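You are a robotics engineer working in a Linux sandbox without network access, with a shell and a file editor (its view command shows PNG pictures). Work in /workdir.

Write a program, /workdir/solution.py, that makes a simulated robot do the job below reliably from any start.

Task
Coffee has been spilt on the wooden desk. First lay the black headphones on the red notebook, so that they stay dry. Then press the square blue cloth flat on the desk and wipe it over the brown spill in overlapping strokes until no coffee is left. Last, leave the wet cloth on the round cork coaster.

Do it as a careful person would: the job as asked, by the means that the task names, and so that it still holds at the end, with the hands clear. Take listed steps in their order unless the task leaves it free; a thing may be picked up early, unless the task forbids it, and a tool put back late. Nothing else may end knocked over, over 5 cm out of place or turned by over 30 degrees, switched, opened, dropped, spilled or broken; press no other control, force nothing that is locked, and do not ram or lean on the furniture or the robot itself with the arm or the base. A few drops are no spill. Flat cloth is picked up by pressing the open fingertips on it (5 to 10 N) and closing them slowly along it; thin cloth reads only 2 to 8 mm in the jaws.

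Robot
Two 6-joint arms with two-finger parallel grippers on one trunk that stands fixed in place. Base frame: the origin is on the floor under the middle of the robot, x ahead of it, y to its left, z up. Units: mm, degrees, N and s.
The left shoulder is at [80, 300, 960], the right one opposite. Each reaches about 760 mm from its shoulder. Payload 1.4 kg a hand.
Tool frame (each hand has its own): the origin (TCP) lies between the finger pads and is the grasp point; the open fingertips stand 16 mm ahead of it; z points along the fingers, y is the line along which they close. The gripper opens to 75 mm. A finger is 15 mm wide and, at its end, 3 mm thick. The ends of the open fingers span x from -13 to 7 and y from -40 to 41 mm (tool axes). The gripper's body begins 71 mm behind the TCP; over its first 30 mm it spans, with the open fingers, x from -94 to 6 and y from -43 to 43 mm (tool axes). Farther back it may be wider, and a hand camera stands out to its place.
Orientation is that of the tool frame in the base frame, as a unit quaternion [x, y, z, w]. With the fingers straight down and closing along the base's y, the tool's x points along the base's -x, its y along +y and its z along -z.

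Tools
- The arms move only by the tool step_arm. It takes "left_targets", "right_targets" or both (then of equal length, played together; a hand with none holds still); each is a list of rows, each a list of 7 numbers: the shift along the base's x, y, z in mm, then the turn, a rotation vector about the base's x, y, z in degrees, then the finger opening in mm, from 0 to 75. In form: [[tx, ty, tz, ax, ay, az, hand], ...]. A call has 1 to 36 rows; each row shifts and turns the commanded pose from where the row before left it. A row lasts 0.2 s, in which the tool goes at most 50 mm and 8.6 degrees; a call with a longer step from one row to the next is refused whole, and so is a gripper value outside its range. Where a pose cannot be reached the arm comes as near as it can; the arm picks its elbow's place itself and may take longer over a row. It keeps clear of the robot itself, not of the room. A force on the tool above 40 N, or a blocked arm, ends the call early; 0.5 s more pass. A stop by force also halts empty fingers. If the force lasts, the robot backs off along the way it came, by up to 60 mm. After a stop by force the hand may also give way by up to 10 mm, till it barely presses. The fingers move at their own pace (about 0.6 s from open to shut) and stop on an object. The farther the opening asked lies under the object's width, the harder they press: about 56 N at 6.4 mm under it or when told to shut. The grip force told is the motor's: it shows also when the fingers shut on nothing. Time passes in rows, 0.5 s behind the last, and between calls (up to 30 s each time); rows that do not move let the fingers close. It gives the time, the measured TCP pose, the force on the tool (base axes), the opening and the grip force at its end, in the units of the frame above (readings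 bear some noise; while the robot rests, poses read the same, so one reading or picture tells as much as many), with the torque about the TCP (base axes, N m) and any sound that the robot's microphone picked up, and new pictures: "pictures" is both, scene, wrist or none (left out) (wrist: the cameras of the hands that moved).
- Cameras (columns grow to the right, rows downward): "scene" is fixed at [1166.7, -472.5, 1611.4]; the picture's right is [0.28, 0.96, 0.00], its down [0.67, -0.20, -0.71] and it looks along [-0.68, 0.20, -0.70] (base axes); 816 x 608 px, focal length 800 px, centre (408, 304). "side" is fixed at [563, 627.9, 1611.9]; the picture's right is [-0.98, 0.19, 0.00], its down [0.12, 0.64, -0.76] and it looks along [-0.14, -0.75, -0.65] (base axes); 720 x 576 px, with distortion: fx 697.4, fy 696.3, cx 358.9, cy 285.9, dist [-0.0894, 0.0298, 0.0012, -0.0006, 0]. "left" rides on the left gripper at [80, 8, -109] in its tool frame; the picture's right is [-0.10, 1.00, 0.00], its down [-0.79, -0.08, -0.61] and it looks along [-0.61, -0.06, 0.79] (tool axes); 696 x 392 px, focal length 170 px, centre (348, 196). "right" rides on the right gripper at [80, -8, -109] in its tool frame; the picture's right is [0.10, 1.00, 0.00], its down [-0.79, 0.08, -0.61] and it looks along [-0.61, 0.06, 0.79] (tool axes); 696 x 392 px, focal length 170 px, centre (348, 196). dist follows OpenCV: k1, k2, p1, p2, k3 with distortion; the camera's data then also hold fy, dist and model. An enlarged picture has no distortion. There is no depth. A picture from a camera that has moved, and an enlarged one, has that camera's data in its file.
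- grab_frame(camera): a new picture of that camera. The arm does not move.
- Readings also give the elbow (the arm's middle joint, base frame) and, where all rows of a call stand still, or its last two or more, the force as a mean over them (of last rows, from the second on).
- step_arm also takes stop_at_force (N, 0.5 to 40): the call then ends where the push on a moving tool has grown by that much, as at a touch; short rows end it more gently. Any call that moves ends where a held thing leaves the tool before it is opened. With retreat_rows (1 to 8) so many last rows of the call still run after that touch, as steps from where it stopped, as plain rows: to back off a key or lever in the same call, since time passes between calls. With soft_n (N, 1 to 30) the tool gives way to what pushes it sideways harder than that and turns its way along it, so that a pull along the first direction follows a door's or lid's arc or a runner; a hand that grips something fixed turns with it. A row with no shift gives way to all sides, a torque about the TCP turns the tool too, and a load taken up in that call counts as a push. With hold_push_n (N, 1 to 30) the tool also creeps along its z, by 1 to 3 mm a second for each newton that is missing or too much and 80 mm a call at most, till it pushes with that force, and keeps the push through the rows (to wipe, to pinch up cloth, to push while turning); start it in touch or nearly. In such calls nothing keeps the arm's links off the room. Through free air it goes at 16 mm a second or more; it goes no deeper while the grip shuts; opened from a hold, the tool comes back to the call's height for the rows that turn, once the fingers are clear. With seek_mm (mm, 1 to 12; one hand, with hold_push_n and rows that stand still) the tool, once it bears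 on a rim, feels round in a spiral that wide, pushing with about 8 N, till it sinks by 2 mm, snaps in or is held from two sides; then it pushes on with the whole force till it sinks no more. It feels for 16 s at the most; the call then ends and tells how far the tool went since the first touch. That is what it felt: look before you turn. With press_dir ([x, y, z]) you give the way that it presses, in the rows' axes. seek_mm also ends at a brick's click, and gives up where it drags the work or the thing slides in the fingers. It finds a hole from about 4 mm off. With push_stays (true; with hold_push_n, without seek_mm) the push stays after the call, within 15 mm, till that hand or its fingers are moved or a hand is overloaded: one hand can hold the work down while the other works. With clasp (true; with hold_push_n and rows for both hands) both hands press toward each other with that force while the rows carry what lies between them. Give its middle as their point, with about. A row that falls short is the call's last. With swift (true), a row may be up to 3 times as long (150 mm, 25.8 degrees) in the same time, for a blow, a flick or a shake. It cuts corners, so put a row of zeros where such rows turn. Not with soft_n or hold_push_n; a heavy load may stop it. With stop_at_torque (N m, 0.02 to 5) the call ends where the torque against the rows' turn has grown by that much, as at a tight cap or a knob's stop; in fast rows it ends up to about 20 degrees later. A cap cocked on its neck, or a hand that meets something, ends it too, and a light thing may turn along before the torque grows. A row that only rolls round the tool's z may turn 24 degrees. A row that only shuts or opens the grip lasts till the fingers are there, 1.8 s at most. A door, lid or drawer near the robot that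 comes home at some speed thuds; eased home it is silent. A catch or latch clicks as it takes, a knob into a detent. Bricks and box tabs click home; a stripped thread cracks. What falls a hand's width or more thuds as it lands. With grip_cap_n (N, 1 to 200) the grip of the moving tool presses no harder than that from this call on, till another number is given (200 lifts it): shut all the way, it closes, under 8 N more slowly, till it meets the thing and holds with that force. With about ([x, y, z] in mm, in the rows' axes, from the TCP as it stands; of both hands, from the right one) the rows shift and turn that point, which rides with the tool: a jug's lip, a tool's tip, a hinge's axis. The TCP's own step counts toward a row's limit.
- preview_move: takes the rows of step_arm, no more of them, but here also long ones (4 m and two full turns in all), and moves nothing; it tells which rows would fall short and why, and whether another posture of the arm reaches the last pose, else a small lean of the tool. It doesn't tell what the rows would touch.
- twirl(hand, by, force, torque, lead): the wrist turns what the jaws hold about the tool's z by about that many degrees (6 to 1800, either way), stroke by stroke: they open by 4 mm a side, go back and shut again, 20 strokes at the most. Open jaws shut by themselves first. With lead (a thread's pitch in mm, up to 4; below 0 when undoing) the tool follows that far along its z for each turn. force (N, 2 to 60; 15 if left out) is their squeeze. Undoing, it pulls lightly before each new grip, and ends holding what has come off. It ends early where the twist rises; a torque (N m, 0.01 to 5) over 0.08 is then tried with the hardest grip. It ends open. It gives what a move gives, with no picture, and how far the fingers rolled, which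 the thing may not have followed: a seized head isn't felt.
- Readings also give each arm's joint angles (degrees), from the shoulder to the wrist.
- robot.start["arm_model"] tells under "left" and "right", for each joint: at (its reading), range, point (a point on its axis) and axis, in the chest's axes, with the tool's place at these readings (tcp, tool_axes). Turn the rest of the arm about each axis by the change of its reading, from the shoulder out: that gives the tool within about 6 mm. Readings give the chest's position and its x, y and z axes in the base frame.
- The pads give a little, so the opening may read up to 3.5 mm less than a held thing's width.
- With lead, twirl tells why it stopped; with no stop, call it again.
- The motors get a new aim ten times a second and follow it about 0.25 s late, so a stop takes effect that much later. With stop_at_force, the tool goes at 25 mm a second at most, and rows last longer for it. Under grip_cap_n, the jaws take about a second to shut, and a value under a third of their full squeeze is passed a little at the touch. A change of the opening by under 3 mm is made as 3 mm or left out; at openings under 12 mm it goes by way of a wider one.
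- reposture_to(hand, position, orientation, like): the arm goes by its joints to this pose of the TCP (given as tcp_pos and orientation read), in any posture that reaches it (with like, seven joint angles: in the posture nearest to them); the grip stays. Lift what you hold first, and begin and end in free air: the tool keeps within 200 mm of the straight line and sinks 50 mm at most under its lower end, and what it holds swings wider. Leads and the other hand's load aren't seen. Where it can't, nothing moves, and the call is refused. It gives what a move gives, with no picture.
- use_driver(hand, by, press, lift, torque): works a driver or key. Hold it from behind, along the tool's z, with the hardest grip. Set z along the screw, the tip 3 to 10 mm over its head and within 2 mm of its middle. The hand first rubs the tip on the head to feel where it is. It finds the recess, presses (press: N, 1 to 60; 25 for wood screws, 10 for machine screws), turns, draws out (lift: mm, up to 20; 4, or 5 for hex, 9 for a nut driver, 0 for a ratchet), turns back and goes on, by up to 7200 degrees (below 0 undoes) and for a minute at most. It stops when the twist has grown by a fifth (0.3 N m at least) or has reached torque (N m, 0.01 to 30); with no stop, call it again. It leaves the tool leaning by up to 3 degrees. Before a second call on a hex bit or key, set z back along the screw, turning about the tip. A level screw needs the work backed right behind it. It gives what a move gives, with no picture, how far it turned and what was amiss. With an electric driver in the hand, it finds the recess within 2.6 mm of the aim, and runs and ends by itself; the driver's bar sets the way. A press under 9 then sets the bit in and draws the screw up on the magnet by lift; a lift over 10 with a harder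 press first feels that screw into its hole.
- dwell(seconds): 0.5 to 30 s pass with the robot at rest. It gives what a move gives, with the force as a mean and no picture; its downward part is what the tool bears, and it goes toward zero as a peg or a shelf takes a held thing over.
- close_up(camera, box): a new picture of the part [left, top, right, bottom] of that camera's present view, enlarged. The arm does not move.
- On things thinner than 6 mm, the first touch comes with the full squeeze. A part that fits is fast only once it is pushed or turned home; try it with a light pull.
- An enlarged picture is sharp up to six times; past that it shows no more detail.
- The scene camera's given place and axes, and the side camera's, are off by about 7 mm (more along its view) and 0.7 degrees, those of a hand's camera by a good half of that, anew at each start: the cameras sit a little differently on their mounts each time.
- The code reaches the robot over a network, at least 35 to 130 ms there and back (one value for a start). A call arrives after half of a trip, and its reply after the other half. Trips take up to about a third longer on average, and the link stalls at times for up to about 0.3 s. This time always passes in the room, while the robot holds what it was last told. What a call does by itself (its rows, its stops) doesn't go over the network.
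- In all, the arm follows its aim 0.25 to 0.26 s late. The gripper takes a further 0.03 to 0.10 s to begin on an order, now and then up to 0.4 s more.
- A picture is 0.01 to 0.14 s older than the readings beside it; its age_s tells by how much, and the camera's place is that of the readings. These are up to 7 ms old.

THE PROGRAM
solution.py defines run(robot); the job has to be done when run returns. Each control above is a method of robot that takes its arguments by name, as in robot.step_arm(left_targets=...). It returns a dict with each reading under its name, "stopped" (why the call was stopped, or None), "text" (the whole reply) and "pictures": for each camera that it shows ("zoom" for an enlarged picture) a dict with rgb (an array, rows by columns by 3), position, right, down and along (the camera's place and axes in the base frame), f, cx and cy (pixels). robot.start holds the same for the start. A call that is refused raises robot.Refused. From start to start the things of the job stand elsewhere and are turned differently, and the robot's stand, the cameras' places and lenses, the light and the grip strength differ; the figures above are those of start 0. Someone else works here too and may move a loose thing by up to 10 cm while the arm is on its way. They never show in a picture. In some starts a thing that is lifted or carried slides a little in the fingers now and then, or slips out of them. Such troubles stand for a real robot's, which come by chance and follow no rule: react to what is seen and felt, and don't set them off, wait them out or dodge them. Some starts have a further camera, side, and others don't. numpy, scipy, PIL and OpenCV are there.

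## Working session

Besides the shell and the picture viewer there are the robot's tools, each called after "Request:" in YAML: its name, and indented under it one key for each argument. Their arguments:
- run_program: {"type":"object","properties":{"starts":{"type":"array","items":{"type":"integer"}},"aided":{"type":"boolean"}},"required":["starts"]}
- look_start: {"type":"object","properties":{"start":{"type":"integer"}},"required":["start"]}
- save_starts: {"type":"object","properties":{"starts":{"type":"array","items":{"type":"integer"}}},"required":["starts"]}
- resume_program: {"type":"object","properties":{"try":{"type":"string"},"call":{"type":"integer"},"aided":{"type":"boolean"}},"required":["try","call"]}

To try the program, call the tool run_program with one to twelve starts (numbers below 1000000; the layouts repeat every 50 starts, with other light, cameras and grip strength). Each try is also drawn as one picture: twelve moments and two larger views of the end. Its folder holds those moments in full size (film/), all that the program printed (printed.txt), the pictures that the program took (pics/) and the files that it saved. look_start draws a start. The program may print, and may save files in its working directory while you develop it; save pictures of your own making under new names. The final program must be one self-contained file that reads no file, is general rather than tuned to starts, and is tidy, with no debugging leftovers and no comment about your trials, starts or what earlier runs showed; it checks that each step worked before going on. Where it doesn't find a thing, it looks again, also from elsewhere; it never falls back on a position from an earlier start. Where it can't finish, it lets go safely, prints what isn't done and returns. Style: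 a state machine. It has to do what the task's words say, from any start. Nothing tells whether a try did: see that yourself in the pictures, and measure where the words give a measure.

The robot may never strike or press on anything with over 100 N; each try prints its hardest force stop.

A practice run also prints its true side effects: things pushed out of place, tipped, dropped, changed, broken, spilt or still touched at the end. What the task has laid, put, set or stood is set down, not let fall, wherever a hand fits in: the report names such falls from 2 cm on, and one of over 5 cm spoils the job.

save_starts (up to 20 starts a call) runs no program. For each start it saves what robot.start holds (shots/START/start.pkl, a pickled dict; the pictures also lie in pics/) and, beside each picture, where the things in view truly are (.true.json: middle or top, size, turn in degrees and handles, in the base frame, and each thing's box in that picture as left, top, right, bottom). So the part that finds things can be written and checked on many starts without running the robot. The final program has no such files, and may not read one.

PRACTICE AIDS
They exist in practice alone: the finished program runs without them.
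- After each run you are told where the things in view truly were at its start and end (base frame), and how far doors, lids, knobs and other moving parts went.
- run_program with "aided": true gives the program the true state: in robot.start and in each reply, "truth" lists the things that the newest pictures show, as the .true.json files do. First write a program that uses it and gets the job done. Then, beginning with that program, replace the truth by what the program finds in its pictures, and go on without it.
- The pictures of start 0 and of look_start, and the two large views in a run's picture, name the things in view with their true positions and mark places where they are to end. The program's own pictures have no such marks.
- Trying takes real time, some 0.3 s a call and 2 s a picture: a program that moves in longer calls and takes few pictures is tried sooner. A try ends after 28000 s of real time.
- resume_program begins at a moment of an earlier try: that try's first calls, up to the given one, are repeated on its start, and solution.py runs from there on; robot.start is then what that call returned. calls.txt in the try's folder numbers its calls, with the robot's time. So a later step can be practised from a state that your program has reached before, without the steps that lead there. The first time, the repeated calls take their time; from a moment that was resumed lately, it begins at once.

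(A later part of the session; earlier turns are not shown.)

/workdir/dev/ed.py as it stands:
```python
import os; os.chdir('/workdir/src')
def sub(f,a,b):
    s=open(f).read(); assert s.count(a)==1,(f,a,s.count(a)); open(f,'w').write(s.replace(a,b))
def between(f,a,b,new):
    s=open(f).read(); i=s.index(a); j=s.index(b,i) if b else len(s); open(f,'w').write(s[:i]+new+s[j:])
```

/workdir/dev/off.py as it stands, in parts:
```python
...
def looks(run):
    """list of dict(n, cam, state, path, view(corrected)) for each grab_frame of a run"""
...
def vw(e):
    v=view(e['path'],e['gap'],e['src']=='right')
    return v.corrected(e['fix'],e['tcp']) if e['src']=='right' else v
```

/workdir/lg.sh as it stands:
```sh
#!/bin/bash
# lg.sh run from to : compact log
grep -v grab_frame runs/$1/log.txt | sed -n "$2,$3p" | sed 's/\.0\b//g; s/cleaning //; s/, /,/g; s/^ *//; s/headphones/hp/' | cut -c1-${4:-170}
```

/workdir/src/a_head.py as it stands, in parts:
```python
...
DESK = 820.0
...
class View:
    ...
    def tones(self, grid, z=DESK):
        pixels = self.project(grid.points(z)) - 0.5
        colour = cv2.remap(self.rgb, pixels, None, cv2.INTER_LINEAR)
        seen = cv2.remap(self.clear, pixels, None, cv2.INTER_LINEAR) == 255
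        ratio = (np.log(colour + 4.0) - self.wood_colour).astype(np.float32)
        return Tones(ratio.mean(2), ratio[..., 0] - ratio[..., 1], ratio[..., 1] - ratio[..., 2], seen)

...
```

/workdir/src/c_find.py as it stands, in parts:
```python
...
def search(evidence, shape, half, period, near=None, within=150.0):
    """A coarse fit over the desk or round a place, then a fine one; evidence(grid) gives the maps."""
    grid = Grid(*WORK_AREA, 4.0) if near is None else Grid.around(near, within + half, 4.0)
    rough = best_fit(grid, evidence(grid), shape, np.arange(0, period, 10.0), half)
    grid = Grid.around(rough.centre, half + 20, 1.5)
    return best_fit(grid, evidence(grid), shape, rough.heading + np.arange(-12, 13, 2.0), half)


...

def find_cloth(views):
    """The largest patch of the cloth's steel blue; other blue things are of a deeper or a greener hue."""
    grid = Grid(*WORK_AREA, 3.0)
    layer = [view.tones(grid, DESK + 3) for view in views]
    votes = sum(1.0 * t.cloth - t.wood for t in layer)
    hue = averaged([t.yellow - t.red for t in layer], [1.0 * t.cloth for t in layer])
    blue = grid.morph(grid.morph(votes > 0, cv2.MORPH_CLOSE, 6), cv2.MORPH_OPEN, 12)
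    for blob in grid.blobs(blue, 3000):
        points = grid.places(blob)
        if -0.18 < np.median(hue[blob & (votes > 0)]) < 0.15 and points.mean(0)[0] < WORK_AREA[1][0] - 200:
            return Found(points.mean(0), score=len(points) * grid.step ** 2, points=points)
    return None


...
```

View /workdir/out/a.png

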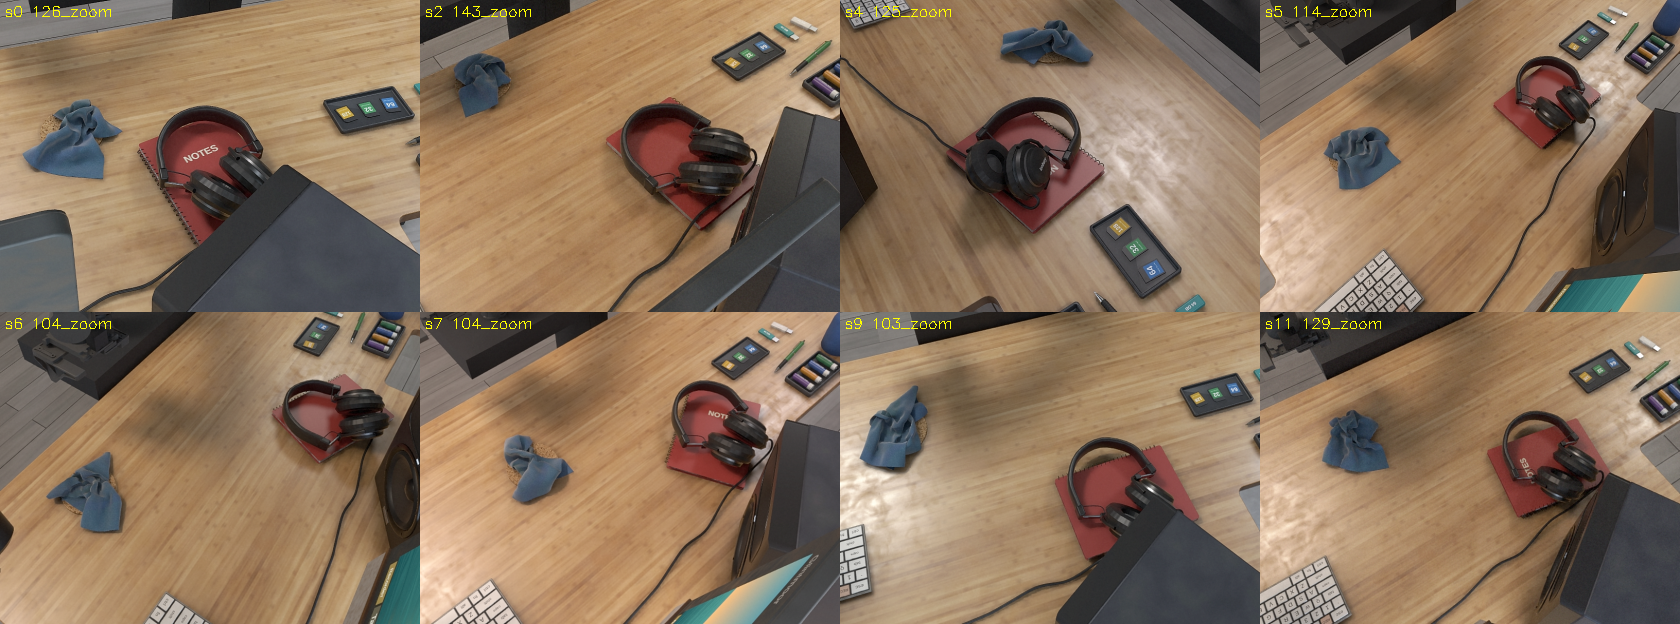

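```bash
cd /workdir; F='s/ F=\[[^]]*\]//; s/ h=0//; s/ lean=\[[^]]*\]//'; for s in 2 11; do echo == $s; ./lg.sh 013_start$s 1 400 140 | awk '/STATE put_cloth/{p=1} p' | grep -v "^fix\|find_n\|find_hp" | sed "$F" | awk '/STATE put/{n++} n<2' | tail -22; done; python - <<'E'
import re,glob,numpy as np
for f in sorted(glob.glob('/workdir/runs/01[23]*/log.txt')):
    L=open(f).read().split('\n'); st=None; tc=co=None; est=[]; ce=None; out=[]
    for l in L:
        if l.startswith('STATE'):
            if st=='check_all': out.append((np.round(np.subtract(tc,co)).tolist(),[np.round(np.subtract(e,ce)).tolist() for e in est]))
            st=l.split()[1]; est=[]
        m=re.search(r'TRUE cleaning cloth \[(.*?)\]',l); tc=eval(m[1])[:2] if m else tc
        m=re.search(r'TRUE coaster \[(.*?)\]',l); co=eval(m[1])[:2] if m else co
        m=re.search(r'find_coaster: \[(.*?)\]',l); ce=eval(m[1]) if m and st!='check_all' else ce
        m=re.search(r'find_cloth: \[(.*?)\]',l)
        if m: est.append(eval(m[1]))
    if st=='check_all': out.append((np.round(np.subtract(tc,co)).tolist(),[np.round(np.subtract(e,ce)).tolist() for e in est]))
    print(f.split('/')[3],str(out).replace('.0','').replace(' ',''))
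E
```

```text
== 2
76 t=135.7 n=17 d=[-27,-298,2] o=0 -> [371,-185,1014] yaw=10 gap=2.2  
TRUE cloth [353,-181,944] z=1006 open=0.18
TRUE cloth [352,-180,944] z=1006 open=0.17
TRUE cloth [353,-178,944] z=1006 open=0.17
find_coaster: [368,-316] s=1.16
79 t=139.4 n=13 d=[8,-148,-16] o=0 -> [365,-319,1008] yaw=-1 gap=2.2  
TRUE cloth [357,-331,932] z=994 open=0.18
TRUE cloth [357,-329,932] z=994 open=0.17
TRUE cloth [358,-326,932] z=994 open=0.17
find_coaster: [364,-322] s=1.00
82 t=144.5 n=20 d=[-1,-5,-157] o=0 -> [368,-323,858] yaw=-2 gap=2.2  
TRUE cloth [361,-325,835] z=858 open=0.26
83 t=147.9 n=6 d=[0,0,0] o=45 -> [368,-325,856] yaw=-2 gap=44.7  
TRUE cloth [361,-318,834] z=856 open=0.29
84 t=150 n=8 d=[-1,1,99] o=45 -> [361,-324,943] yaw=-2 gap=44.7  
TRUE cloth [360,-318,835] z=858 open=0.3
STATE check_all
87 t=152.3 n=7 d=[132,202,27] o=75 -> [495,-122,980] yaw=19 gap=74.6  
traces seen=1.00 None
find_cloth: [377.8,-302.9] s=10935.00
find_cloth: [381.6,-304] s=10539.00
find_coaster: None
== 11
68 t=138.7 n=25 d=[32,-436,11] o=0 -> [317,-336,1013] yaw=-5 gap=2.4  
TRUE cloth [321,-332,963] z=1022 open=0.19
TRUE cloth [321,-330,963] z=1022 open=0.19
TRUE cloth [322,-329,963] z=1022 open=0.18
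find_coaster: [362,-466] s=1.26
71 t=142.1 n=11 d=[48,-120,-13] o=0 -> [363,-466,1005] yaw=-14 gap=2.4  
TRUE cloth [371,-451,949] z=1008 open=0.19
TRUE cloth [371,-451,949] z=1008 open=0.18
TRUE cloth [371,-452,949] z=1008 open=0.18
find_coaster: [360,-470] s=1.15
74 t=147.6 n=20 d=[-3,-3,-153] o=0 -> [364,-471,856] yaw=-15 gap=2.4  
TRUE cloth [374,-451,835] z=862 open=0.33
75 t=149.8 n=6 d=[0,0,0] o=45 -> [363,-471,854] yaw=-15 gap=44.8  
TRUE cloth [374,-452,835] z=865 open=0.37
76 t=152 n=8 d=[-1,0,101] o=45 -> [359,-470,946] yaw=-15 gap=44.8  
TRUE cloth [373,-452,836] z=867 open=0.37
STATE check_all
79 t=155 n=10 d=[18,331,26] o=75 -> [375,-144,978] yaw=20 gap=74.8  
traces seen=1.00 None
find_cloth: [389,-457.9] s=12915.00
find_cloth: [387.6,-458.3] s=13410.00
find_coaster: None
012_start0 []
012_start1 [([-1,8],[[34,23],[16,19]])]
012_start10 [([6,-7],[[10,-2],[8,4]])]
012_start14 [([3,-6],[[1,-10],[9,-7]])]
012_start18 [([-6,10],[[-16,31],[-7,24]])]
012_start20 [([3,6],[[10,14],[6,18]]),([13,-11],[[18,-13],[19,-12]])]
012_start3 [([-6,-4],[[5,13],[7,9]])]
012_start8 [([10,-18],[[386,769],[12,-2]])]
013_start0 [([11,2],[[16,4],[20,3]])]
013_start11 [([7,6],[[29,12],[28,12]]),([-14,10],[[2,11],[4,11]])]
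013_start2 [([3,9],[[14,19],[18,18]]),([-3,3],[[-4,-2],[5,-2]])]
013_start4 [([8,-4],[[19,-6],[12,-0]])]
013_start5 [([9,6],[[18,8],[20,10]])]
013_start6 [([10,-5],[[11,-2],[18,-3]])]
013_start7 [([7,-10],[[11,-5],[7,-3]])]
013_start9 [([-4,-5],[[-0,-11],[5,-8]])]
```

```bash
cd /workdir/dev; python - <<'E'
from ed import *
sub('c_find.py','def find_cloth(views):','def find_cloth(views, z=DESK + 3):')
sub('c_find.py','view.tones(grid, DESK + 3) for view in views]\n    votes','view.tones(grid, z) for view in views]\n    votes')
E
cat > t6.py <<'E'
from off import *
import re
for f in sorted(glob.glob('/workdir/runs/01[23]*/log.txt')):
    run=f.split('/')[3]; st=None; tc=co=ce=None
    for l in open(f):
        if l.startswith('STATE'):
            if st=='check_all': break
            st=l.split()[1]
        m=re.search(r'TRUE cleaning cloth \[(.*?)\]',l); tc=eval(m[1])[:2] if m else tc
        m=re.search(r'TRUE coaster \[(.*?)\]',l); co=eval(m[1])[:2] if m else co
        m=re.search(r'find_coaster: \[(.*?)\]',l); ce=eval(m[1]) if m and st!='check_all' else ce
    if st!='check_all' and 'check_all' not in open(f).read(): continue
    E=[e for e in looks(run) if e['state']=='check_all'][:2]; V=[vw(e) for e in E]; t=np.subtract(tc,co)
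    print(run,t,[np.round(c.centre-ce-t).astype(int).tolist() if (c:=find_cloth(V,820+h)) else None for h in (3,14,22,30)])
E
python t6.py
```

```text
012_start1 [-1.  8.] [[17, 11], [15, 15], [13, 17], [10, 21]]
012_start10 [ 6. -7.] [[2, 11], [1, 7], [0, 5], [1, 2]]
012_start14 [ 3. -6.] [[6, -1], [11, 1], [10, 2], [8, 5]]
012_start18 [-6. 10.] [[-1, 14], [-2, 13], [-1, 15], [-3, 19]]
012_start20 [3. 6.] [[3, 12], [5, 12], [7, 12], [9, 12]]
012_start3 [-6. -4.] [[13, 13], [12, 8], [12, 6], [13, 2]]
012_start8 [ 10. -18.] [[2, 16], [0, 11], [-1, 5], [1, 0]]
013_start0 [11.  2.] [[10, 1], [8, -2], [7, -3], [9, -5]]
013_start11 [7. 6.] [[21, 6], [21, 6], [20, 7], [20, 8]]
013_start2 [3. 9.] [[15, 9], [13, 5], [12, 3], [12, 0]]
013_start4 [ 8. -4.] [[4, 4], [3, 4], [2, 6], [3, 7]]
013_start5 [9. 6.] [[11, 3], [5, 4], [2, 5], [1, 6]]
013_start6 [10. -5.] [[7, 2], [5, -1], [4, 2], [4, 5]]
013_start7 [  7. -10.] [[0, 7], [2, 5], [2, 4], [2, 3]]
013_start9 [-4. -5.] [[9, -3], [9, -3], [10, -3], [8, -2]]
```

```bash
cd /workdir; for s in 0 5 9; do grep -E "n=(19|20|21) d=\[.*-1[4-6][0-9]\]" runs/013_start$s/log.txt | cut -c1-130; done; cat > solution.py <<'E'
def run(robot):
    robot.step_arm(right_targets=[[0, 0, 0, 0, 0, -5, 0]] * 14, pictures='none')
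    robot.step_arm(right_targets=[[0, 0, -155 / 30, 0, 0, 160 / 30, 0]] * 30, pictures='none')
    robot.step_arm(right_targets=[[0, 0, 0, 0, 0, 0, 24]], pictures='none')
    robot.step_arm(right_targets=[[0, 0, 6, 0, 0, 0, 24 + 3.5 * i] for i in range(1, 7)] + [[0, 0, 12, 0, 0, 0, 45]] * 5, pictures='both')
E
```

```text
   95 t=177.6 n=20 d=[7, 6, -159] o=0 -> [513, -413, 859] yaw=-6 lean=[10.1, -1.8] F=[3, 0, 2] gap=2.6  
   81 t=165.4 n=20 d=[3, -1, -157] o=0 -> [392, -587, 860] yaw=-20 lean=[2.5, -3.8] F=[-1, 2, 2] gap=2.6  
   75 t=142.1 n=20 d=[5, -1, -156] o=0 -> [393, -517, 858] yaw=-16 lean=[1.1, -0.9] F=[-2, 1, 2] gap=2.6  
```

Request:
resume_program:
  try: "013_start0"
  call: 94

```text
start 0: the program ran to its end; ended at 191 s after 4 calls; force stops 0; side effects: none; picture: runs/014_start0/film.png
truly, at the start (base frame, mm): headphones middle [721.0, -445.0, 862.0], turned -90.0 degrees; notebook middle [651.0, -230.0, 826.0], turned 101.0 degrees; cleaning cloth middle [423.0, 98.0, 821.0], its own corners [[313.0, 198.0, 821.0], [326.0, -9.0, 821.0], [525.0, 1.0, 821.0], [512.0, 208.0, 822.0]], 100% lying open; coaster middle [505.0, -412.0, 823.0], turned -52.0 degrees; usb stick middle [586.0, 215.0, 824.0], turned -78.0 degrees; usb stick middle [581.0, 170.0, 824.0], turned -90.0 degrees; memory card middle [585.0, 100.0, 825.0], turned -96.0 degrees; memory card middle [585.0, 60.0, 825.0], turned -89.0 degrees; card tray middle [585.0, 60.0, 825.0], turned -90.0 degrees; pen middle [655.0, 150.0, 825.0], turned -83.0 degrees; spare windscreen middle [705.0, 260.0, 868.0], turned -90.0 degrees; memory card middle [585.0, 20.0, 825.0], turned -82.0 degrees
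truly, at the end (base frame, mm): headphones middle [646.0, -232.0, 875.0], turned -90.0 degrees; notebook middle [651.0, -230.0, 826.0], turned 101.0 degrees; cleaning cloth middle [516.0, -425.0, 839.0], its own corners [[562.0, -390.0, 822.0], [463.0, -380.0, 829.0], [482.0, -452.0, 827.0], [531.0, -467.0, 822.0]], 25% lying open; coaster middle [505.0, -412.0, 823.0], turned -52.0 degrees; ctrl key middle [654.0, -655.0, 826.0], slid to -0.0 (shut 0.0, open 2.0); fn key middle [654.0, -676.0, 826.0], slid to -0.0 (shut 0.0, open 2.0); shift key middle [673.0, -665.0, 827.0], slid to -0.0 (shut 0.0, open 2.0); caps key middle [691.0, -660.0, 828.0], slid to -0.0 (shut 0.0, open 2.0); tab key middle [710.0, -658.0, 828.0], slid to -0.0 (shut 0.0, open 2.0); alt key middle [654.0, -698.0, 826.0], slid to -0.0 (shut 0.0, open 2.0); letter z key middle [672.0, -695.0, 827.0], slid to -0.0 (shut 0.0, open 2.0); tick key middle [728.0, -653.0, 829.0], slid to -0.0 (shut 0.0, open 2.0); letter a key middle [691.0, -686.0, 828.0], slid to -0.0 (shut 0.0, open 2.0); letter q key middle [710.0, -681.0, 828.0], slid to -0.0 (shut 0.0, open 2.0); one key middle [728.0, -672.0, 829.0], slid to -0.0 (shut 0.0, open 2.0); letter x key middle [672.0, -714.0, 827.0], slid to -0.0 (shut 0.0, open 2.0)
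truly, parts that move: microphone turns from 0 (shut) to 25 (open) degrees: 0 at the start, 0 to 0 on the way, 0 at the end; ctrl key slides from 0 (shut) to 2 (open) mm: -0 at the start, -0 to -0 on the way, -0 at the end; fn key slides from 0 (shut) to 2 (open) mm: -0 at the start, -0 to -0 on the way, -0 at the end; shift key slides from 0 (shut) to 2 (open) mm: -0 at the start, -0 to -0 on the way, -0 at the end; alt key slides from 0 (shut) to 2 (open) mm: -0 at the start, -0 to -0 on the way, -0 at the end; caps key slides from 0 (shut) to 2 (open) mm: -0 at the start, -0 to -0 on the way, -0 at the end; tab key slides from 0 (shut) to 2 (open) mm: -0 at the start, -0 to -0 on the way, -0 at the end; tick key slides from 0 (shut) to 2 (open) mm: -0 at the start, -0 to -0 on the way, -0 at the end
```

Request:
resume_program:
  try: "013_start5"
  call: 80

```text
start 5: the program ran to its end; ended at 174 s after 4 calls; force stops 0; side effects: none; picture: runs/015_start5/film.png
truly, at the start (base frame, mm): headphones middle [671.0, -445.0, 862.0], turned -90.0 degrees; notebook middle [594.0, -161.0, 826.0], turned 178.0 degrees; cleaning cloth middle [373.0, 98.0, 821.0], its own corners [[263.0, 198.0, 821.0], [276.0, -9.0, 821.0], [475.0, 2.0, 821.0], [462.0, 208.0, 822.0]], 100% lying open; coaster middle [392.0, -570.0, 823.0], turned 9.0 degrees; usb stick middle [535.0, 215.0, 824.0], turned -78.0 degrees; usb stick middle [531.0, 170.0, 824.0], turned -90.0 degrees; memory card middle [535.0, 100.0, 825.0], turned -96.0 degrees; spare windscreen middle [655.0, 260.0, 868.0], turned -90.0 degrees; memory card middle [535.0, 60.0, 825.0], turned -89.0 degrees; card tray middle [535.0, 60.0, 825.0], turned -90.0 degrees; pen middle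 [605.0, 150.0, 825.0], turned -83.0 degrees; memory card middle [535.0, 20.0, 825.0], turned -82.0 degrees; rechargeable cell middle [675.0, 192.0, 831.0], turned -90.0 degrees; rechargeable cell middle [675.0, 162.0, 831.0], turned -90.0 degrees; cell tray middle [675.0, 145.0, 827.0], turned -90.0 degrees; rechargeable cell middle [675.0, 132.0, 831.0], turned -90.0 degrees
truly, at the end (base frame, mm): headphones middle [595.0, -163.0, 875.0], turned -127.0 degrees; notebook middle [594.0, -161.0, 826.0], turned 178.0 degrees; cleaning cloth middle [406.0, -562.0, 837.0], its own corners [[426.0, -535.0, 828.0], [385.0, -537.0, 829.0], [368.0, -575.0, 827.0], [454.0, -587.0, 824.0]], 32% lying open; coaster middle [392.0, -570.0, 823.0], turned 9.0 degrees; ctrl key middle [604.0, -655.0, 826.0], slid to -0.0 (shut 0.0, open 2.0); fn key middle [604.0, -676.0, 826.0], slid to -0.0 (shut 0.0, open 2.0); alt key middle [604.0, -698.0, 826.0], slid to -0.0 (shut 0.0, open 2.0); shift key middle [623.0, -664.0, 827.0], slid to -0.0 (shut 0.0, open 2.0); letter z key middle [623.0, -695.0, 827.0], slid to -0.0 (shut 0.0, open 2.0); caps key middle [641.0, -660.0, 828.0], slid to -0.0 (shut 0.0, open 2.0); letter x key middle [622.0, -714.0, 827.0], slid to -0.0 (shut 0.0, open 2.0); letter a key middle [641.0, -686.0, 828.0], slid to -0.0 (shut 0.0, open 2.0); tab key middle [660.0, -658.0, 828.0], slid to -0.0 (shut 0.0, open 2.0); letter c key middle [622.0, -733.0, 827.0], slid to -0.0 (shut 0.0, open 2.0); letter s key middle [641.0, -705.0, 828.0], slid to -0.0 (shut 0.0, open 2.0); letter q key middle [660.0, -681.0, 828.0], slid to -0.0 (shut 0.0, open 2.0)
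truly, parts that move: microphone turns from 0 (shut) to 25 (open) degrees: 0 at the start, 0 to 0 on the way, 0 at the end; ctrl key slides from 0 (shut) to 2 (open) mm: -0 at the start, -0 to -0 on the way, -0 at the end; fn key slides from 0 (shut) to 2 (open) mm: -0 at the start, -0 to -0 on the way, -0 at the end; shift key slides from 0 (shut) to 2 (open) mm: -0 at the start, -0 to -0 on the way, -0 at the end; alt key slides from 0 (shut) to 2 (open) mm: -0 at the start, -0 to -0 on the way, -0 at the end; caps key slides from 0 (shut) to 2 (open) mm: -0 at the start, -0 to -0 on the way, -0 at the end; letter z key slides from 0 (shut) to 2 (open) mm: -0 at the start, -0 to -0 on the way, -0 at the end; tab key slides from 0 (shut) to 2 (open) mm: -0 at the start, -0 to -0 on the way, -0 at the end
```

```bash
cd /workdir; cat build.sh; wc -l src/*; cat src/e_job.py
```

```text
#!/bin/bash
cd /workdir/src
if [ "$1" = final ]; then cat [a-y]_*.py | grep -v '# DEBUG$' > ../solution.py; else cat [a-z]_*.py > ../solution.py; fi
python -m py_compile ../solution.py && echo built $1
  229 src/a_head.py
   71 src/b_reg.py
  159 src/c_find.py
  158 src/d_arm.py
  461 src/e_job.py
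   77 src/z_debug.py
 1155 total


# ---------------------------------------------------------------- the job

class Unfinished(Exception):
    """The job cannot be taken further."""


LEFT_WAY = (np.array([290.0, 310.0, 995.0]), np.array([180.0, 490.0, 995.0]))
RIGHT_REST = (np.array([190.0, -490.0, 1000.0]), fingers_down(0))
LOOKOUTS = (
    (np.array([360.0, -460.0, 1050.0]), fingers_down(0, 16, 0)),
    (np.array([440.0, -110.0, 1005.0]), fingers_down(-60, 9, 25)),
    (np.array([330.0, 0.0, 1030.0]), fingers_down(45, 18, 45)),
    (np.array([500.0, -460.0, 1000.0]), fingers_down(70, 12, -20)),
)
SIDES = (90, -90)
BAND_OPENING = 58.0
BAND_GRIP_HEIGHT = 29.0
CARRY_LIFT = 20.0 * UP
CORD_SWING = np.array([3.0, 9.0])
CLOTH_OPENING = 50.0
LAY_PUSH = 3.0
PINCH_PUSH = 7.0
WIPE_PUSH = 4.5
TOUCH = DESK + FINGERTIP + 2
HANGING = DESK + 185.0
MOST_VISITS = 6
MOST_WIPES = 3
GOALS = {"headphones": "the headphones are not on the notebook",
         "coffee": "the coffee is not wiped up",
         "cloth": "the cloth is not on the coaster"}


@dataclass
class Grip:
    """A pose of the hand at the crown of the headphones' band."""
    position: np.ndarray
    tool: np.ndarray
    tilt: float
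    side: float
    heading: float

    def hover(self):
        return self.position - 90 * self.tool[:, 2]


class Job:
    """A state machine: each state is a method that does one step and returns the next state."""

    def __init__(self, robot):
        self.robot = robot
        self.arm, self.other = Arm(robot, "right"), Arm(robot, "left")
        self.grain = self.headphones = self.notebook = self.cloth = self.coaster = None
        self.spill = self.coffee = self.grip = None
        self.wipes = 0
        self.to_do = set(GOALS)

    def run(self):
        state, visits = self.survey, {}
        try:
            while state:
                visits[state] = visits.get(state, 0) + 1
                if visits[state] > MOST_VISITS:
                    raise Unfinished(f"the step '{state.__name__}' keeps failing")
                try:
                    state = state()
                except (Blocked, self.robot.Refused) as trouble:
                    print(f"{state.__name__}: {trouble}")
                    state = self.recover
        except Unfinished as reason:
            print(f"Giving up: {reason}.")
            self.withdraw()
        undone = "; ".join(words for goal, words in GOALS.items() if goal in self.to_do)
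        print(f"Not done: {undone}." if undone else "The job is done.")

    def note(self, goal, reached):
        (self.to_do.discard if reached else self.to_do.add)(goal)

    # -- looking

    def scene(self):
        return View(self.robot.grab_frame(camera="scene")["pictures"]["scene"])

    def look(self):
        """A picture from the wrist, placed in the desk frame; it also brings the arm's fix up to date."""
        arm = self.arm
        view = View(self.robot.grab_frame(camera=arm.hand)["pictures"][arm.hand])
        view.hide_gripper(arm.read_tcp, arm.read_tool, arm.gap)
        for guess in (arm.fix, np.zeros(6)):
            fix = self.grain.locate(view, arm.read_tcp, guess)
            if fix is not None:
                arm.fix = fix
                break
        return view.corrected(arm.fix, arm.read_tcp)

    def seek(self, name, finder, views):
        """Finds a thing in the views at hand, or else from one lookout after another."""
        found = finder(views)
        for position, tool in LOOKOUTS:
            if not found and distance(position, self.arm.tcp) > 50:
                self.arm.travel(position, tool, opening=75.0)
                found = finder([self.scene(), self.look()])
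        if not found:
            raise Unfinished(f"the {name} cannot be seen")
        return found

    def floor_under(self, place):
        outside = cv2.pointPolygonTest(self.notebook.points.astype(np.float32), tuple(map(float, place)), False) < 0
        return DESK if outside else NOTEBOOK_TOP

    def spot_headphones(self, views, near=None):
        found = find_headphones(views, DESK + 6, near)
        return found and (find_headphones(views, self.floor_under(found.centre), found.centre) or found)

    def sight_headphones(self, views):
        """Finds the headphones from afar; their heading is unsure from there, so they are taken to face outward."""
        centre = self.seek("headphones", self.spot_headphones, views).centre
        return Found(centre, self.arm.outward(centre))

    # -- states: getting ready

    def survey(self):
        for place in LEFT_WAY:
            self.other.move(place, within=80.0)
        self.arm.go(*RIGHT_REST, within=40.0)
        self.grain = Grain(self.scene())
        self.arm.go(*LOOKOUTS[0], within=40.0)
        views = [self.grain.view, self.look()]
        self.notebook = self.seek("notebook", find_notebook, views)
        self.spill = self.seek("coffee", find_spill, views)
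        self.coffee = self.spill.points
        self.cloth = self.seek("cloth", find_cloth, views)
        self.coaster = self.seek("coaster", find_coaster, views)
        self.headphones = self.sight_headphones(views)
        return self.grasp_headphones

    def recover(self):
        self.let_go()
        if self.headphones is None:
            return self.survey
        return self.check_headphones if "headphones" in self.to_do else self.check_all

    def release(self):
        """Opens the fingers and lifts the hand; held headphones first sink slowly in a weakening grip."""
        arm = self.arm
        if self.holds_band():
            for squeeze in (10, 7, 5):
                arm.set_fingers(0.0, 2, squeeze)
            arm.set_fingers(24.0, 1, squeeze)
        arm.set_fingers(max(arm.opening, 45.0), 6)
        arm.rise(DESK + 135, pace=13.0)

    def let_go(self):
        """Sets down whatever the fingers hold and releases it."""
        arm = self.arm
        if self.holds_cloth() and arm.tcp[2] > DESK + 32:
            arm.move(at_height(arm.tcp, DESK + 32), within=40.0, pace=8.0, stop_at_force=12)
        self.release()

    def withdraw(self):
        try:
            self.let_go()
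            self.arm.travel(*RIGHT_REST, within=60.0)
        except (Blocked, self.robot.Refused) as trouble:
            print(f"The hand could not be drawn back: {trouble}")

    # -- states: the headphones

    def band_grip(self, centre, heading, side, floor):
        """The most upright grip on the band of headphones that lie so, or None if it is out of reach."""
        crown = at_height(centre + turned(CROWN, heading), floor + BAND_GRIP_HEIGHT)
        yaw, outward = wrapped(heading + side), self.arm.outward(crown)
        tilt = self.arm.least_tilt([crown + 5 * UP, crown + 35 * UP], yaw, outward)
        if tilt is None:
            return None
        return Grip(crown + 0.15 * tilt * UP, fingers_down(yaw, tilt, outward), tilt, side, heading)

    def laying_grip(self, side):
        """The grip that has the headphones on the middle of the notebook, little tilted and little turned."""
        outward = self.arm.outward(self.notebook.centre)
        grips = [self.band_grip(self.notebook.centre, outward + turn, side, NOTEBOOK_TOP)
                 for turn in (-30, -20, -10, 0, 10, 20)]
        return min(filter(None, grips), default=None,
                   key=lambda grip: grip.tilt + 0.25 * abs(wrapped(grip.heading - self.headphones.heading)))

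    def picking_grip(self, sides):
        found = self.headphones
        grips = filter(None, (self.band_grip(found.centre, found.heading, side, self.floor_under(found.centre))
                              for side in sides))
        if len(sides) == 1:
            return next(grips, None)
        pairs = [(pick, lay) for pick in grips if (lay := self.laying_grip(pick.side))]
        return min(pairs, key=lambda pair: pair[0].tilt + 1.5 * pair[1].tilt, default=[None])[0]

    def grasp_headphones(self):
        arm, grip = self.arm, self.picking_grip(SIDES)
        for _ in range(4):
            if grip is None:
                raise Unfinished("the headphones or the notebook are out of reach")
            arm.travel(grip.hover(), grip.tool, opening=BAND_OPENING)
            found = self.spot_headphones([self.look()])
            self.headphones = found or self.sight_headphones([self.scene()])
            if found and self.headphones_lie_well():
                return self.check_headphones
            grip = self.picking_grip((grip.side if found else -grip.side,)) or self.picking_grip(SIDES)
            if found and grip and np.linalg.norm(grip.hover() - arm.tcp) < 45:
                break
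        else:
            return self.check_headphones
        arm.go(grip.position - 45 * grip.tool[:, 2], grip.tool, within=7.0, pace=15.0)
        again = self.spot_headphones([self.look()], self.headphones.centre)
        if again and distance(again.centre, self.headphones.centre) > 18:
            arm.rise(DESK + 120)
            return self.check_headphones
        if arm.move(grip.position, grip.tool, within=5.0, pace=5.0, stop_at_force=16):
            arm.set_fingers(0.0, 12)
            if self.holds_band():
                self.grip = grip
                return self.lay_headphones
        self.let_go()
        return self.check_headphones

    def holds_band(self):
        return self.arm.opening == 0 and 4.0 < self.arm.gap < 20.0

    def held_offset(self, views):
        """How far the middle of the held headphones lies from where a grip square on the crown would have it."""
        arm, yaw = self.arm, yaw_of(self.arm.tool)
        heading = yaw - self.grip.side
        expected = arm.tcp[:2] - turned(CROWN, heading)
        level = np.r_[rotation_vector(fingers_down(yaw) @ arm.tool.T), 0, 0, DESK + BAND_GRIP_HEIGHT - arm.tcp[2]]
        found = find_headphones([view.corrected(level, arm.tcp) for view in views], DESK, expected)
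        if found and abs(wrapped(found.heading - heading)) < 35 and distance(found.centre, expected) < 45:
            return found.centre - expected
        return np.zeros(2)

    def lay_headphones(self):
        arm, grip = self.arm, self.laying_grip(self.grip.side)
        if grip is None:
            raise Blocked("the notebook is out of reach")
        lifted = at_height(self.grip.position, grip.position[2]) + CARRY_LIFT
        carried = arm.move(lifted, self.grip.tool, within=9.0, pace=8.0)
        for _ in range(4):
            carried = carried and arm.move(grip.position + CARRY_LIFT, grip.tool, within=9.0, pace=16.0)
            if not (carried and self.holds_band()):
                return self.recover
            views = [self.look(), self.scene()]
            self.notebook = find_notebook(views, self.notebook.centre) or self.notebook
            aim = self.notebook.centre - self.held_offset(views) - CORD_SWING
            grip = self.band_grip(aim, grip.heading, grip.side, NOTEBOOK_TOP) or self.laying_grip(grip.side)
            if grip is None:
                raise Blocked("the notebook is out of reach")
            if distance(grip.position, arm.tcp) < 25:
                break
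        arm.move(grip.position + 6 * UP, grip.tool, within=7.0, pace=5.0)
        arm.play(arm.rows(count=12), hold_push_n=LAY_PUSH, **arm.PRESS)
        self.release()
        return self.check_headphones

    def headphones_lie_well(self, slack=0.0):
        """Their middle is near the notebook's, and both cups stand on the cover."""
        found, outline = self.headphones, self.notebook.points.astype(np.float32)
        feet = [found.centre + turned(middle, found.heading) for middle, _ in CUPS]
        return distance(found.centre, self.notebook.centre) < 32 + slack and \
            all(cv2.pointPolygonTest(outline, tuple(map(float, foot)), True) > 3 - slack for foot in feet)

    def check_headphones(self):
        views = [self.look(), self.scene()]
        self.notebook = self.seek("notebook", find_notebook, views)
        found = self.spot_headphones(views[:1])
        self.headphones = found or self.sight_headphones(views)
        self.note("headphones", found and self.headphones_lie_well())
        if "headphones" in self.to_do:
            return self.grasp_headphones
        return self.check_all if self.wipes else self.take_cloth_to_wipe

    # -- states: the cloth

    def pinch_pose(self, place):
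        """An orientation for pinching in which both fingertips are equally high."""
        reach = [at_height(place, TOUCH - 20), at_height(place, TOUCH + 30)]
        outward = self.arm.outward(place)
        choices = [(tilt + 0.2 * abs(yaw - outward - 40), yaw, tilt) for yaw in outward + np.array([0, 20, 40, 60])
                   if (tilt := self.arm.least_tilt(reach, yaw, yaw)) is not None]
        if not choices:
            raise Unfinished("the cloth is out of reach")
        _, yaw, tilt = min(choices)
        return fingers_down(yaw, tilt, yaw)

    def pinch_place(self, offset):
        """The place near this offset from the cloth's middle where both open fingers come down on cloth."""
        grid, points = Grid.around(self.cloth.centre, 210.0, 3.0), self.cloth.points
        covered = np.zeros(grid.x.shape, np.uint8)
        cells = np.clip(np.round((points - grid.low) / grid.step).astype(int), 0, len(covered) - 1)
        covered[tuple(cells.T)] = 1
        depth = cv2.distanceTransform(grid.morph(covered, cv2.MORPH_CLOSE, 6).astype(np.uint8), cv2.DIST_L2, 3) * 3
        return grid.peak(5 * np.minimum(depth, 48) - grid.distance_from(self.cloth.centre + offset))[0]

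    def pinch_cloth(self, offset):
        """Presses the open fingertips on the cloth and closes them along it; True if they hold it."""
        arm = self.arm
        place = self.pinch_place(offset)
        for _ in range(4):
            tool = self.pinch_pose(place)
            arm.travel(at_height(place, TOUCH) - 110 * tool[:, 2], tool, opening=CLOTH_OPENING)
            self.cloth = self.seek("cloth", find_cloth, [self.look(), self.scene()])
            place = self.pinch_place(offset)
            if distance(place, arm.tcp + 110 * tool[:, 2]) < 35:
                break
        else:
            return False
        tool = self.pinch_pose(place)
        arm.go(at_height(place, TOUCH + 35), tool, within=7.0, pace=20.0)
        self.look()
        arm.move(at_height(place, TOUCH + 4), tool, within=6.0, pace=8.0)
        arm.play(arm.rows(count=6), hold_push_n=PINCH_PUSH, **arm.PRESS)
        arm.set_fingers(0.0, 12, hold_push_n=PINCH_PUSH, **arm.PRESS)
        if self.holds_cloth():
            return True
        self.let_go()
        return False

    def holds_cloth(self):
        return self.arm.opening == 0 and self.arm.gap > 0.8

    def take_cloth_to_wipe(self):
        return self.wipe if self.pinch_cloth(np.array([35.0, -25.0])) else self.take_cloth_to_wipe

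    def kept_clear(self, place):
        """The place, moved toward the robot till the fingers there are clear of notebook and headphones."""
        outline = self.notebook.points.astype(np.float32)
        band = self.headphones.centre + turned(BAND_CENTRE, self.headphones.heading)
        x, y = map(float, place)
        while cv2.pointPolygonTest(outline, (x, y), True) > -38 or distance((x, y), band) < BAND_RADIUS + 48:
            x -= 2.0
        return np.array([x, y])

    def wipe(self):
        arm = self.arm
        self.wipes += 1
        low, high = np.percentile(self.coffee, [1, 99], axis=0)
        middle = (low + high) / 2
        lanes = np.linspace(min(low[0] + 12, middle[0] - 12), max(high[0] - 15, middle[0] + 12),
                            max(2, int(np.ceil((high[0] - low[0] - 27) / 28)) + 1))
        ends = (low[1] - 12, high[1] + 20)
        aside = np.array([self.spill.centre[0] - 15, self.spill.centre[1] + 205])
        outward = arm.outward(middle)
        yaw = np.clip(yaw_of(arm.tool), outward + 20, outward + 70)
        corners = [at_height((lanes[-1], y), TOUCH - 20) for y in (ends[0] - 25, ends[1] + 25)]
        tilt = arm.least_tilt(corners + [at_height(aside + [0, 20], TOUCH - 20)], yaw, outward, least=6)
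        if tilt is None:
            raise Unfinished("the coffee is out of reach")
        rubber = Rubber(arm, fingers_down(yaw, tilt, outward), self.kept_clear)
        strokes = [(lanes[0], ends[1] + 50)]
        for number, lane in enumerate([*lanes, *lanes[::-1], *lanes]):
            strokes.append((lane, ends[number % 2]))
        for number, end in enumerate(strokes + [aside]):
            if not (rubber.rub_to(end) and self.holds_cloth()):
                break
            if number == 0:
                self.look()
        self.let_go()
        return self.check_desk

    def inspect_desk(self):
        """Looks down on the place of the spill, from farther back if it is hidden, and notes the coffee left."""
        for offset, yaw in (((10, 0), 20), ((-40, -30), -20)):
            self.arm.travel(at_height(self.spill.centre + offset, DESK + 150), fingers_down(yaw), opening=75.0)
            views = [self.look(), self.scene()]
            traces = find_traces(views, self.spill)
            if traces.score > 0.75:
                break
        self.coffee = traces.points if traces.score > 0.5 else self.spill.points
        self.note("coffee", self.coffee is None)
        self.cloth = self.seek("cloth", find_cloth, views)
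        return views

    def check_desk(self):
        views = self.inspect_desk()
        if "coffee" in self.to_do and self.wipes < MOST_WIPES:
            return self.take_cloth_to_wipe
        self.coaster = self.seek("coaster", find_coaster, views)
        return self.put_cloth_away

    def carry_cloth(self, place, height=HANGING, **options):
        arm, position = self.arm, at_height(place, height)
        tool = arm.eased(position, fingers_down(arm.outward(place) / 2))
        return arm.move(position, tool, **options) and self.holds_cloth()

    def put_cloth_away(self):
        arm = self.arm
        if not self.pinch_cloth(np.zeros(2)):
            return self.put_cloth_away
        lane = min(self.spill.centre[0] - 50, arm.tcp[0])
        way = [(arm.tcp[0] - 30, arm.tcp[1]), (min(lane, self.coaster.centre[0]), self.coaster.centre[1] + 130)]
        if distance(arm.tcp, self.coaster.centre) < 150:
            way = [arm.tcp]
        if not all(self.carry_cloth(place, within=25.0, pace=18.0) for place in way):
            return self.recover
        for _ in range(4):
            self.coaster = find_coaster([self.look(), self.scene()]) or self.coaster
            if distance(arm.tcp, self.coaster.centre) < 15:
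                break
            if not self.carry_cloth(self.coaster.centre, within=8.0, pace=12.0):
                return self.recover
        if not self.carry_cloth(self.coaster.centre, COASTER_TOP + FINGERTIP + 10, within=8.0, pace=8.0):
            return self.recover
        self.release()
        return self.check_all

    def check_all(self):
        near = [self.look(), self.scene()]
        views = self.inspect_desk()
        self.cloth = find_cloth(near) or self.cloth
        bare = find_coaster(near + views)
        if bare and bare.score > 0.85 and distance(bare.centre, self.cloth.centre) > COASTER_RADIUS:
            self.coaster = bare
        self.note("cloth", distance(self.cloth.centre, self.coaster.centre) < 25)
        self.notebook = find_notebook(views, self.notebook.centre) or self.notebook
        self.headphones = self.spot_headphones(views, self.notebook.centre) or self.headphones
        self.note("headphones", self.headphones_lie_well(slack=15.0))
        if "headphones" in self.to_do:
            return self.grasp_headphones
        if "coffee" in self.to_do and self.wipes < MOST_WIPES:
            return self.take_cloth_to_wipe
        if "cloth" in self.to_do:
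            return self.put_cloth_away
        self.arm.travel(*RIGHT_REST, within=60.0)
        return None


class Rubber:
    """Slides the pressed cloth over the desk, making up for how far friction bends the soft arm."""
    LAG = 18.0

    def __init__(self, arm, tool, kept_clear):
        self.arm, self.kept_clear = arm, kept_clear
        self.turn = rotation_vector(tool @ arm.tool.T)
        self.aim, self.drift = arm.tcp[:2], 12.0

    def rub_to(self, end):
        """One stroke along y in the end's lane; False if it was stopped."""
        arm, start, rows = self.arm, self.arm.tcp[:2], []
        first = self.turn.any()
        lag = np.sign(end[1] - start[1]) * self.LAG
        for part in np.linspace(0, 1, int(abs(end[1] - start[1]) / 10) + 2)[1:]:
            lane = start[0] + (end[0] - start[0]) * (part if first else min(1.0, 4 * part))
            place = self.kept_clear((lane, start[1] + (end[1] - start[1]) * part))
            aim = place + [-self.drift, lag * min(1.0, 4 * part)]
            rows.append(aim - self.aim)
            self.aim = aim
        rows = [row for shift in rows for row in arm.rows([*shift, 0], self.turn / len(rows), pace=16.0)]
        self.turn = np.zeros(3)
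        done = arm.play(rows, hold_push_n=WIPE_PUSH, **arm.PRESS)
        self.drift += 0.6 * (np.clip(arm.tcp[0] - self.aim[0], -15, 50) - self.drift)
        return done and not arm.fell_short


def run(robot):
    Job(robot).run()
```

```bash
cd /workdir; cat src/d_arm.py; cat solution.py | tail -80
```

```text
# ---------------------------------------------------------------- the arm

class Blocked(Exception):
    """A move did not get where it should."""


class Chain:
    """The arm's joints, to tell beforehand which poses lie well within reach."""
    ELBOW, LEAST_BEND, MARGIN = 2, 40.0, 7.0

    def __init__(self, start, hand):
        model, chest = start["arm_model"][hand], np.array(start["chest axes"]).T
        real = [i for i, axis in enumerate(model["axis"]) if np.linalg.norm(axis) > 0]
        self.rest = np.array(model["at"])[real]
        self.limits = np.array(model["range"])[real] + [self.MARGIN, -self.MARGIN]
        self.limits[self.ELBOW, 0] = self.LEAST_BEND
        self.points = np.array(model["point"])[real] @ chest.T + start["chest position"]
        self.axes = np.array(model["axis"])[real] @ chest.T
        self.axes /= np.linalg.norm(self.axes, axis=1, keepdims=True)
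        self.tcp = chest @ model["tcp"] + start["chest position"]
        left, _, right = np.linalg.svd(chest @ np.array(model["tool_axes"]).T)
        self.tool = left @ right
        self.shoulder = self.points[0, :2]

    def _forward(self, joints):
        turn, shift, points, axes = np.eye(3), np.zeros(3), [], []
        for point, axis, angle in zip(self.points, self.axes, joints - self.rest):
            points.append(turn @ point + shift)
            axes.append(turn @ axis)
            own = rotation(axis * angle)
            turn, shift = turn @ own, shift + turn @ (point - own @ point)
        return turn @ self.tcp + shift, turn @ self.tool, np.array(points), np.array(axes)

    def reaches(self, position, tool):
        joints = self.rest.copy()
        for _ in range(40):
            tcp, now, points, axes = self._forward(joints)
            error = np.r_[position - tcp, 200 * np.radians(rotation_vector(tool @ now.T))]
            if np.linalg.norm(error) < 1.0:
                return True
            slope = np.vstack([np.cross(axes, tcp - points).T, 200 * axes.T])
            step = np.degrees(np.linalg.solve(slope.T @ slope + 100 * np.eye(6), slope.T @ error))
            moved = np.clip(joints + step * min(1.0, 25 / np.abs(step).max()), *self.limits.T)
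            if np.abs(moved - joints).max() < 0.02:
                break
            joints = moved
        return False


class Arm:
    """One arm, moved in the desk frame; fix is the turn and shift from its readings to that frame."""
    PRESS = {"press_dir": [0, 0, -1]}

    def __init__(self, robot, hand):
        self.robot, self.hand = robot, hand
        self.chain = Chain(robot.start, hand)
        self.reply = robot.start
        self.fix = np.zeros(6)
        self.opening = 75.0

    @property
    def read_tcp(self):
        return np.array(self.reply[f"{self.hand}_tcp_pos"], float)

    @property
    def read_tool(self):
        return from_quaternion(self.reply[f"{self.hand}_orientation"])

    @property
    def gap(self):
        return float(self.reply[f"{self.hand}_finger_gap"])

    @property
    def tcp(self):
        return self.read_tcp + self.fix[3:]

    @property
    def tool(self):
        return rotation(self.fix[:3]) @ self.read_tool

    @property
    def fell_short(self):
        return "out of reach" in self.reply["text"]

    def outward(self, place):
        return bearing(np.asarray(place[:2]) - self.chain.shoulder)

    def reaches(self, position, tool):
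        return self.chain.reaches(position - self.fix[3:], rotation(-self.fix[:3]) @ tool)

    def least_tilt(self, places, yaw, toward, least=0):
        """The least tilt of the fingers with which all the places are reached, or None."""
        return next((tilt for tilt in range(least, 55, 3)
                     if all(self.reaches(place, fingers_down(yaw, tilt, toward)) for place in places)), None)

    def eased(self, position, tool):
        """The orientation with the fingers tilted outward as far as reaching the position needs."""
        leaning = (leaned(tool, tilt, self.outward(position)) for tilt in range(0, 55, 3))
        return next((lean for lean in leaning if self.reaches(position, lean)), tool)

    def rows(self, shift=(0, 0, 0), turn=(0, 0, 0), opening=None, pace=35.0, count=1):
        """Even rows for a shift and a turn, while the opening goes evenly to the one given."""
        count = max(count, int(np.ceil(max(np.linalg.norm(shift) / pace, np.linalg.norm(turn) / 7.0))))
        openings = np.linspace(self.opening, self.opening if opening is None else opening, count + 1)[1:]
        self.opening = float(openings[-1])
        return [[float(v) for v in (*np.divide(shift, count), *np.divide(turn, count), width)] for width in openings]

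    def play(self, rows, **options):
        """Runs the rows; False if something stopped them."""
        for first in range(0, len(rows), 36):
            self.reply = self.robot.step_arm(**{f"{self.hand}_targets": rows[first:first + 36]}, pictures="none",
                                             **options)
            if self.reply["stopped"]:
                return False
            if self.fell_short:
                break
        return True

    def move(self, position, tool=None, within=15.0, **options):
        """A straight move through free air, repeated till the soft arm is there; False if it was stopped."""
        tool = self.tool if tool is None else tool
        shape = {name: options.pop(name) for name in ("opening", "pace") if name in options}
        for _ in range(4):
            if not self.play(self.rows(position - self.tcp, rotation_vector(tool @ self.tool.T), **shape), **options):
                return False
            miss = np.linalg.norm(position - self.tcp) + np.linalg.norm(rotation_vector(tool @ self.tool.T))
            if miss < within:
                return True
        if miss > within + 15:
            raise Blocked("the arm fell short of its aim")
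        return True

    def go(self, position, tool=None, **options):
        if not self.move(np.asarray(position, float), tool, **options):
            raise Blocked(self.reply["stopped"])

    def rise(self, height, **options):
        """Draws the fingers back along themselves till they are at this height."""
        along = self.tool[:, 2]
        if self.tcp[2] < height - 10:
            position = self.tcp + along * (height - self.tcp[2]) / min(along[2], -0.7)
            self.go(position, self.eased(position, self.tool), within=25.0, **options)

    def travel(self, position, tool, **options):
        """Goes over everything on the desk; a wide turn of the wrist is made close to the robot."""
        if distance(position, self.tcp) > 110:
            self.rise(DESK + 115)
        yaws = [yaw_of(matrix) for matrix in (self.tool, tool)]
        if abs(yaws[0] - yaws[1]) > 100:
            between = at_height(self.chain.shoulder + 400 * direction(self.outward((position + self.tcp) / 2)),
                                DESK + 150)
            self.go(between, self.eased(between, fingers_down(np.mean(yaws))), within=40.0)
        self.go(position, self.eased(position, tool), **options)

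    def set_fingers(self, opening, count, squeeze=200, **options):
        return self.play(self.rows(opening=opening, count=count), grip_cap_n=squeeze, **options)
def run(robot):
    robot.step_arm(right_targets=[[0, 0, 0, 0, 0, -5, 0]] * 14, pictures='none')
    robot.step_arm(right_targets=[[0, 0, -155 / 30, 0, 0, 160 / 30, 0]] * 30, pictures='none')
    robot.step_arm(right_targets=[[0, 0, 0, 0, 0, 0, 24]], pictures='none')
    robot.step_arm(right_targets=[[0, 0, 6, 0, 0, 0, 24 + 3.5 * i] for i in range(1, 7)] + [[0, 0, 12, 0, 0, 0, 45]] * 5, pictures='both')
```

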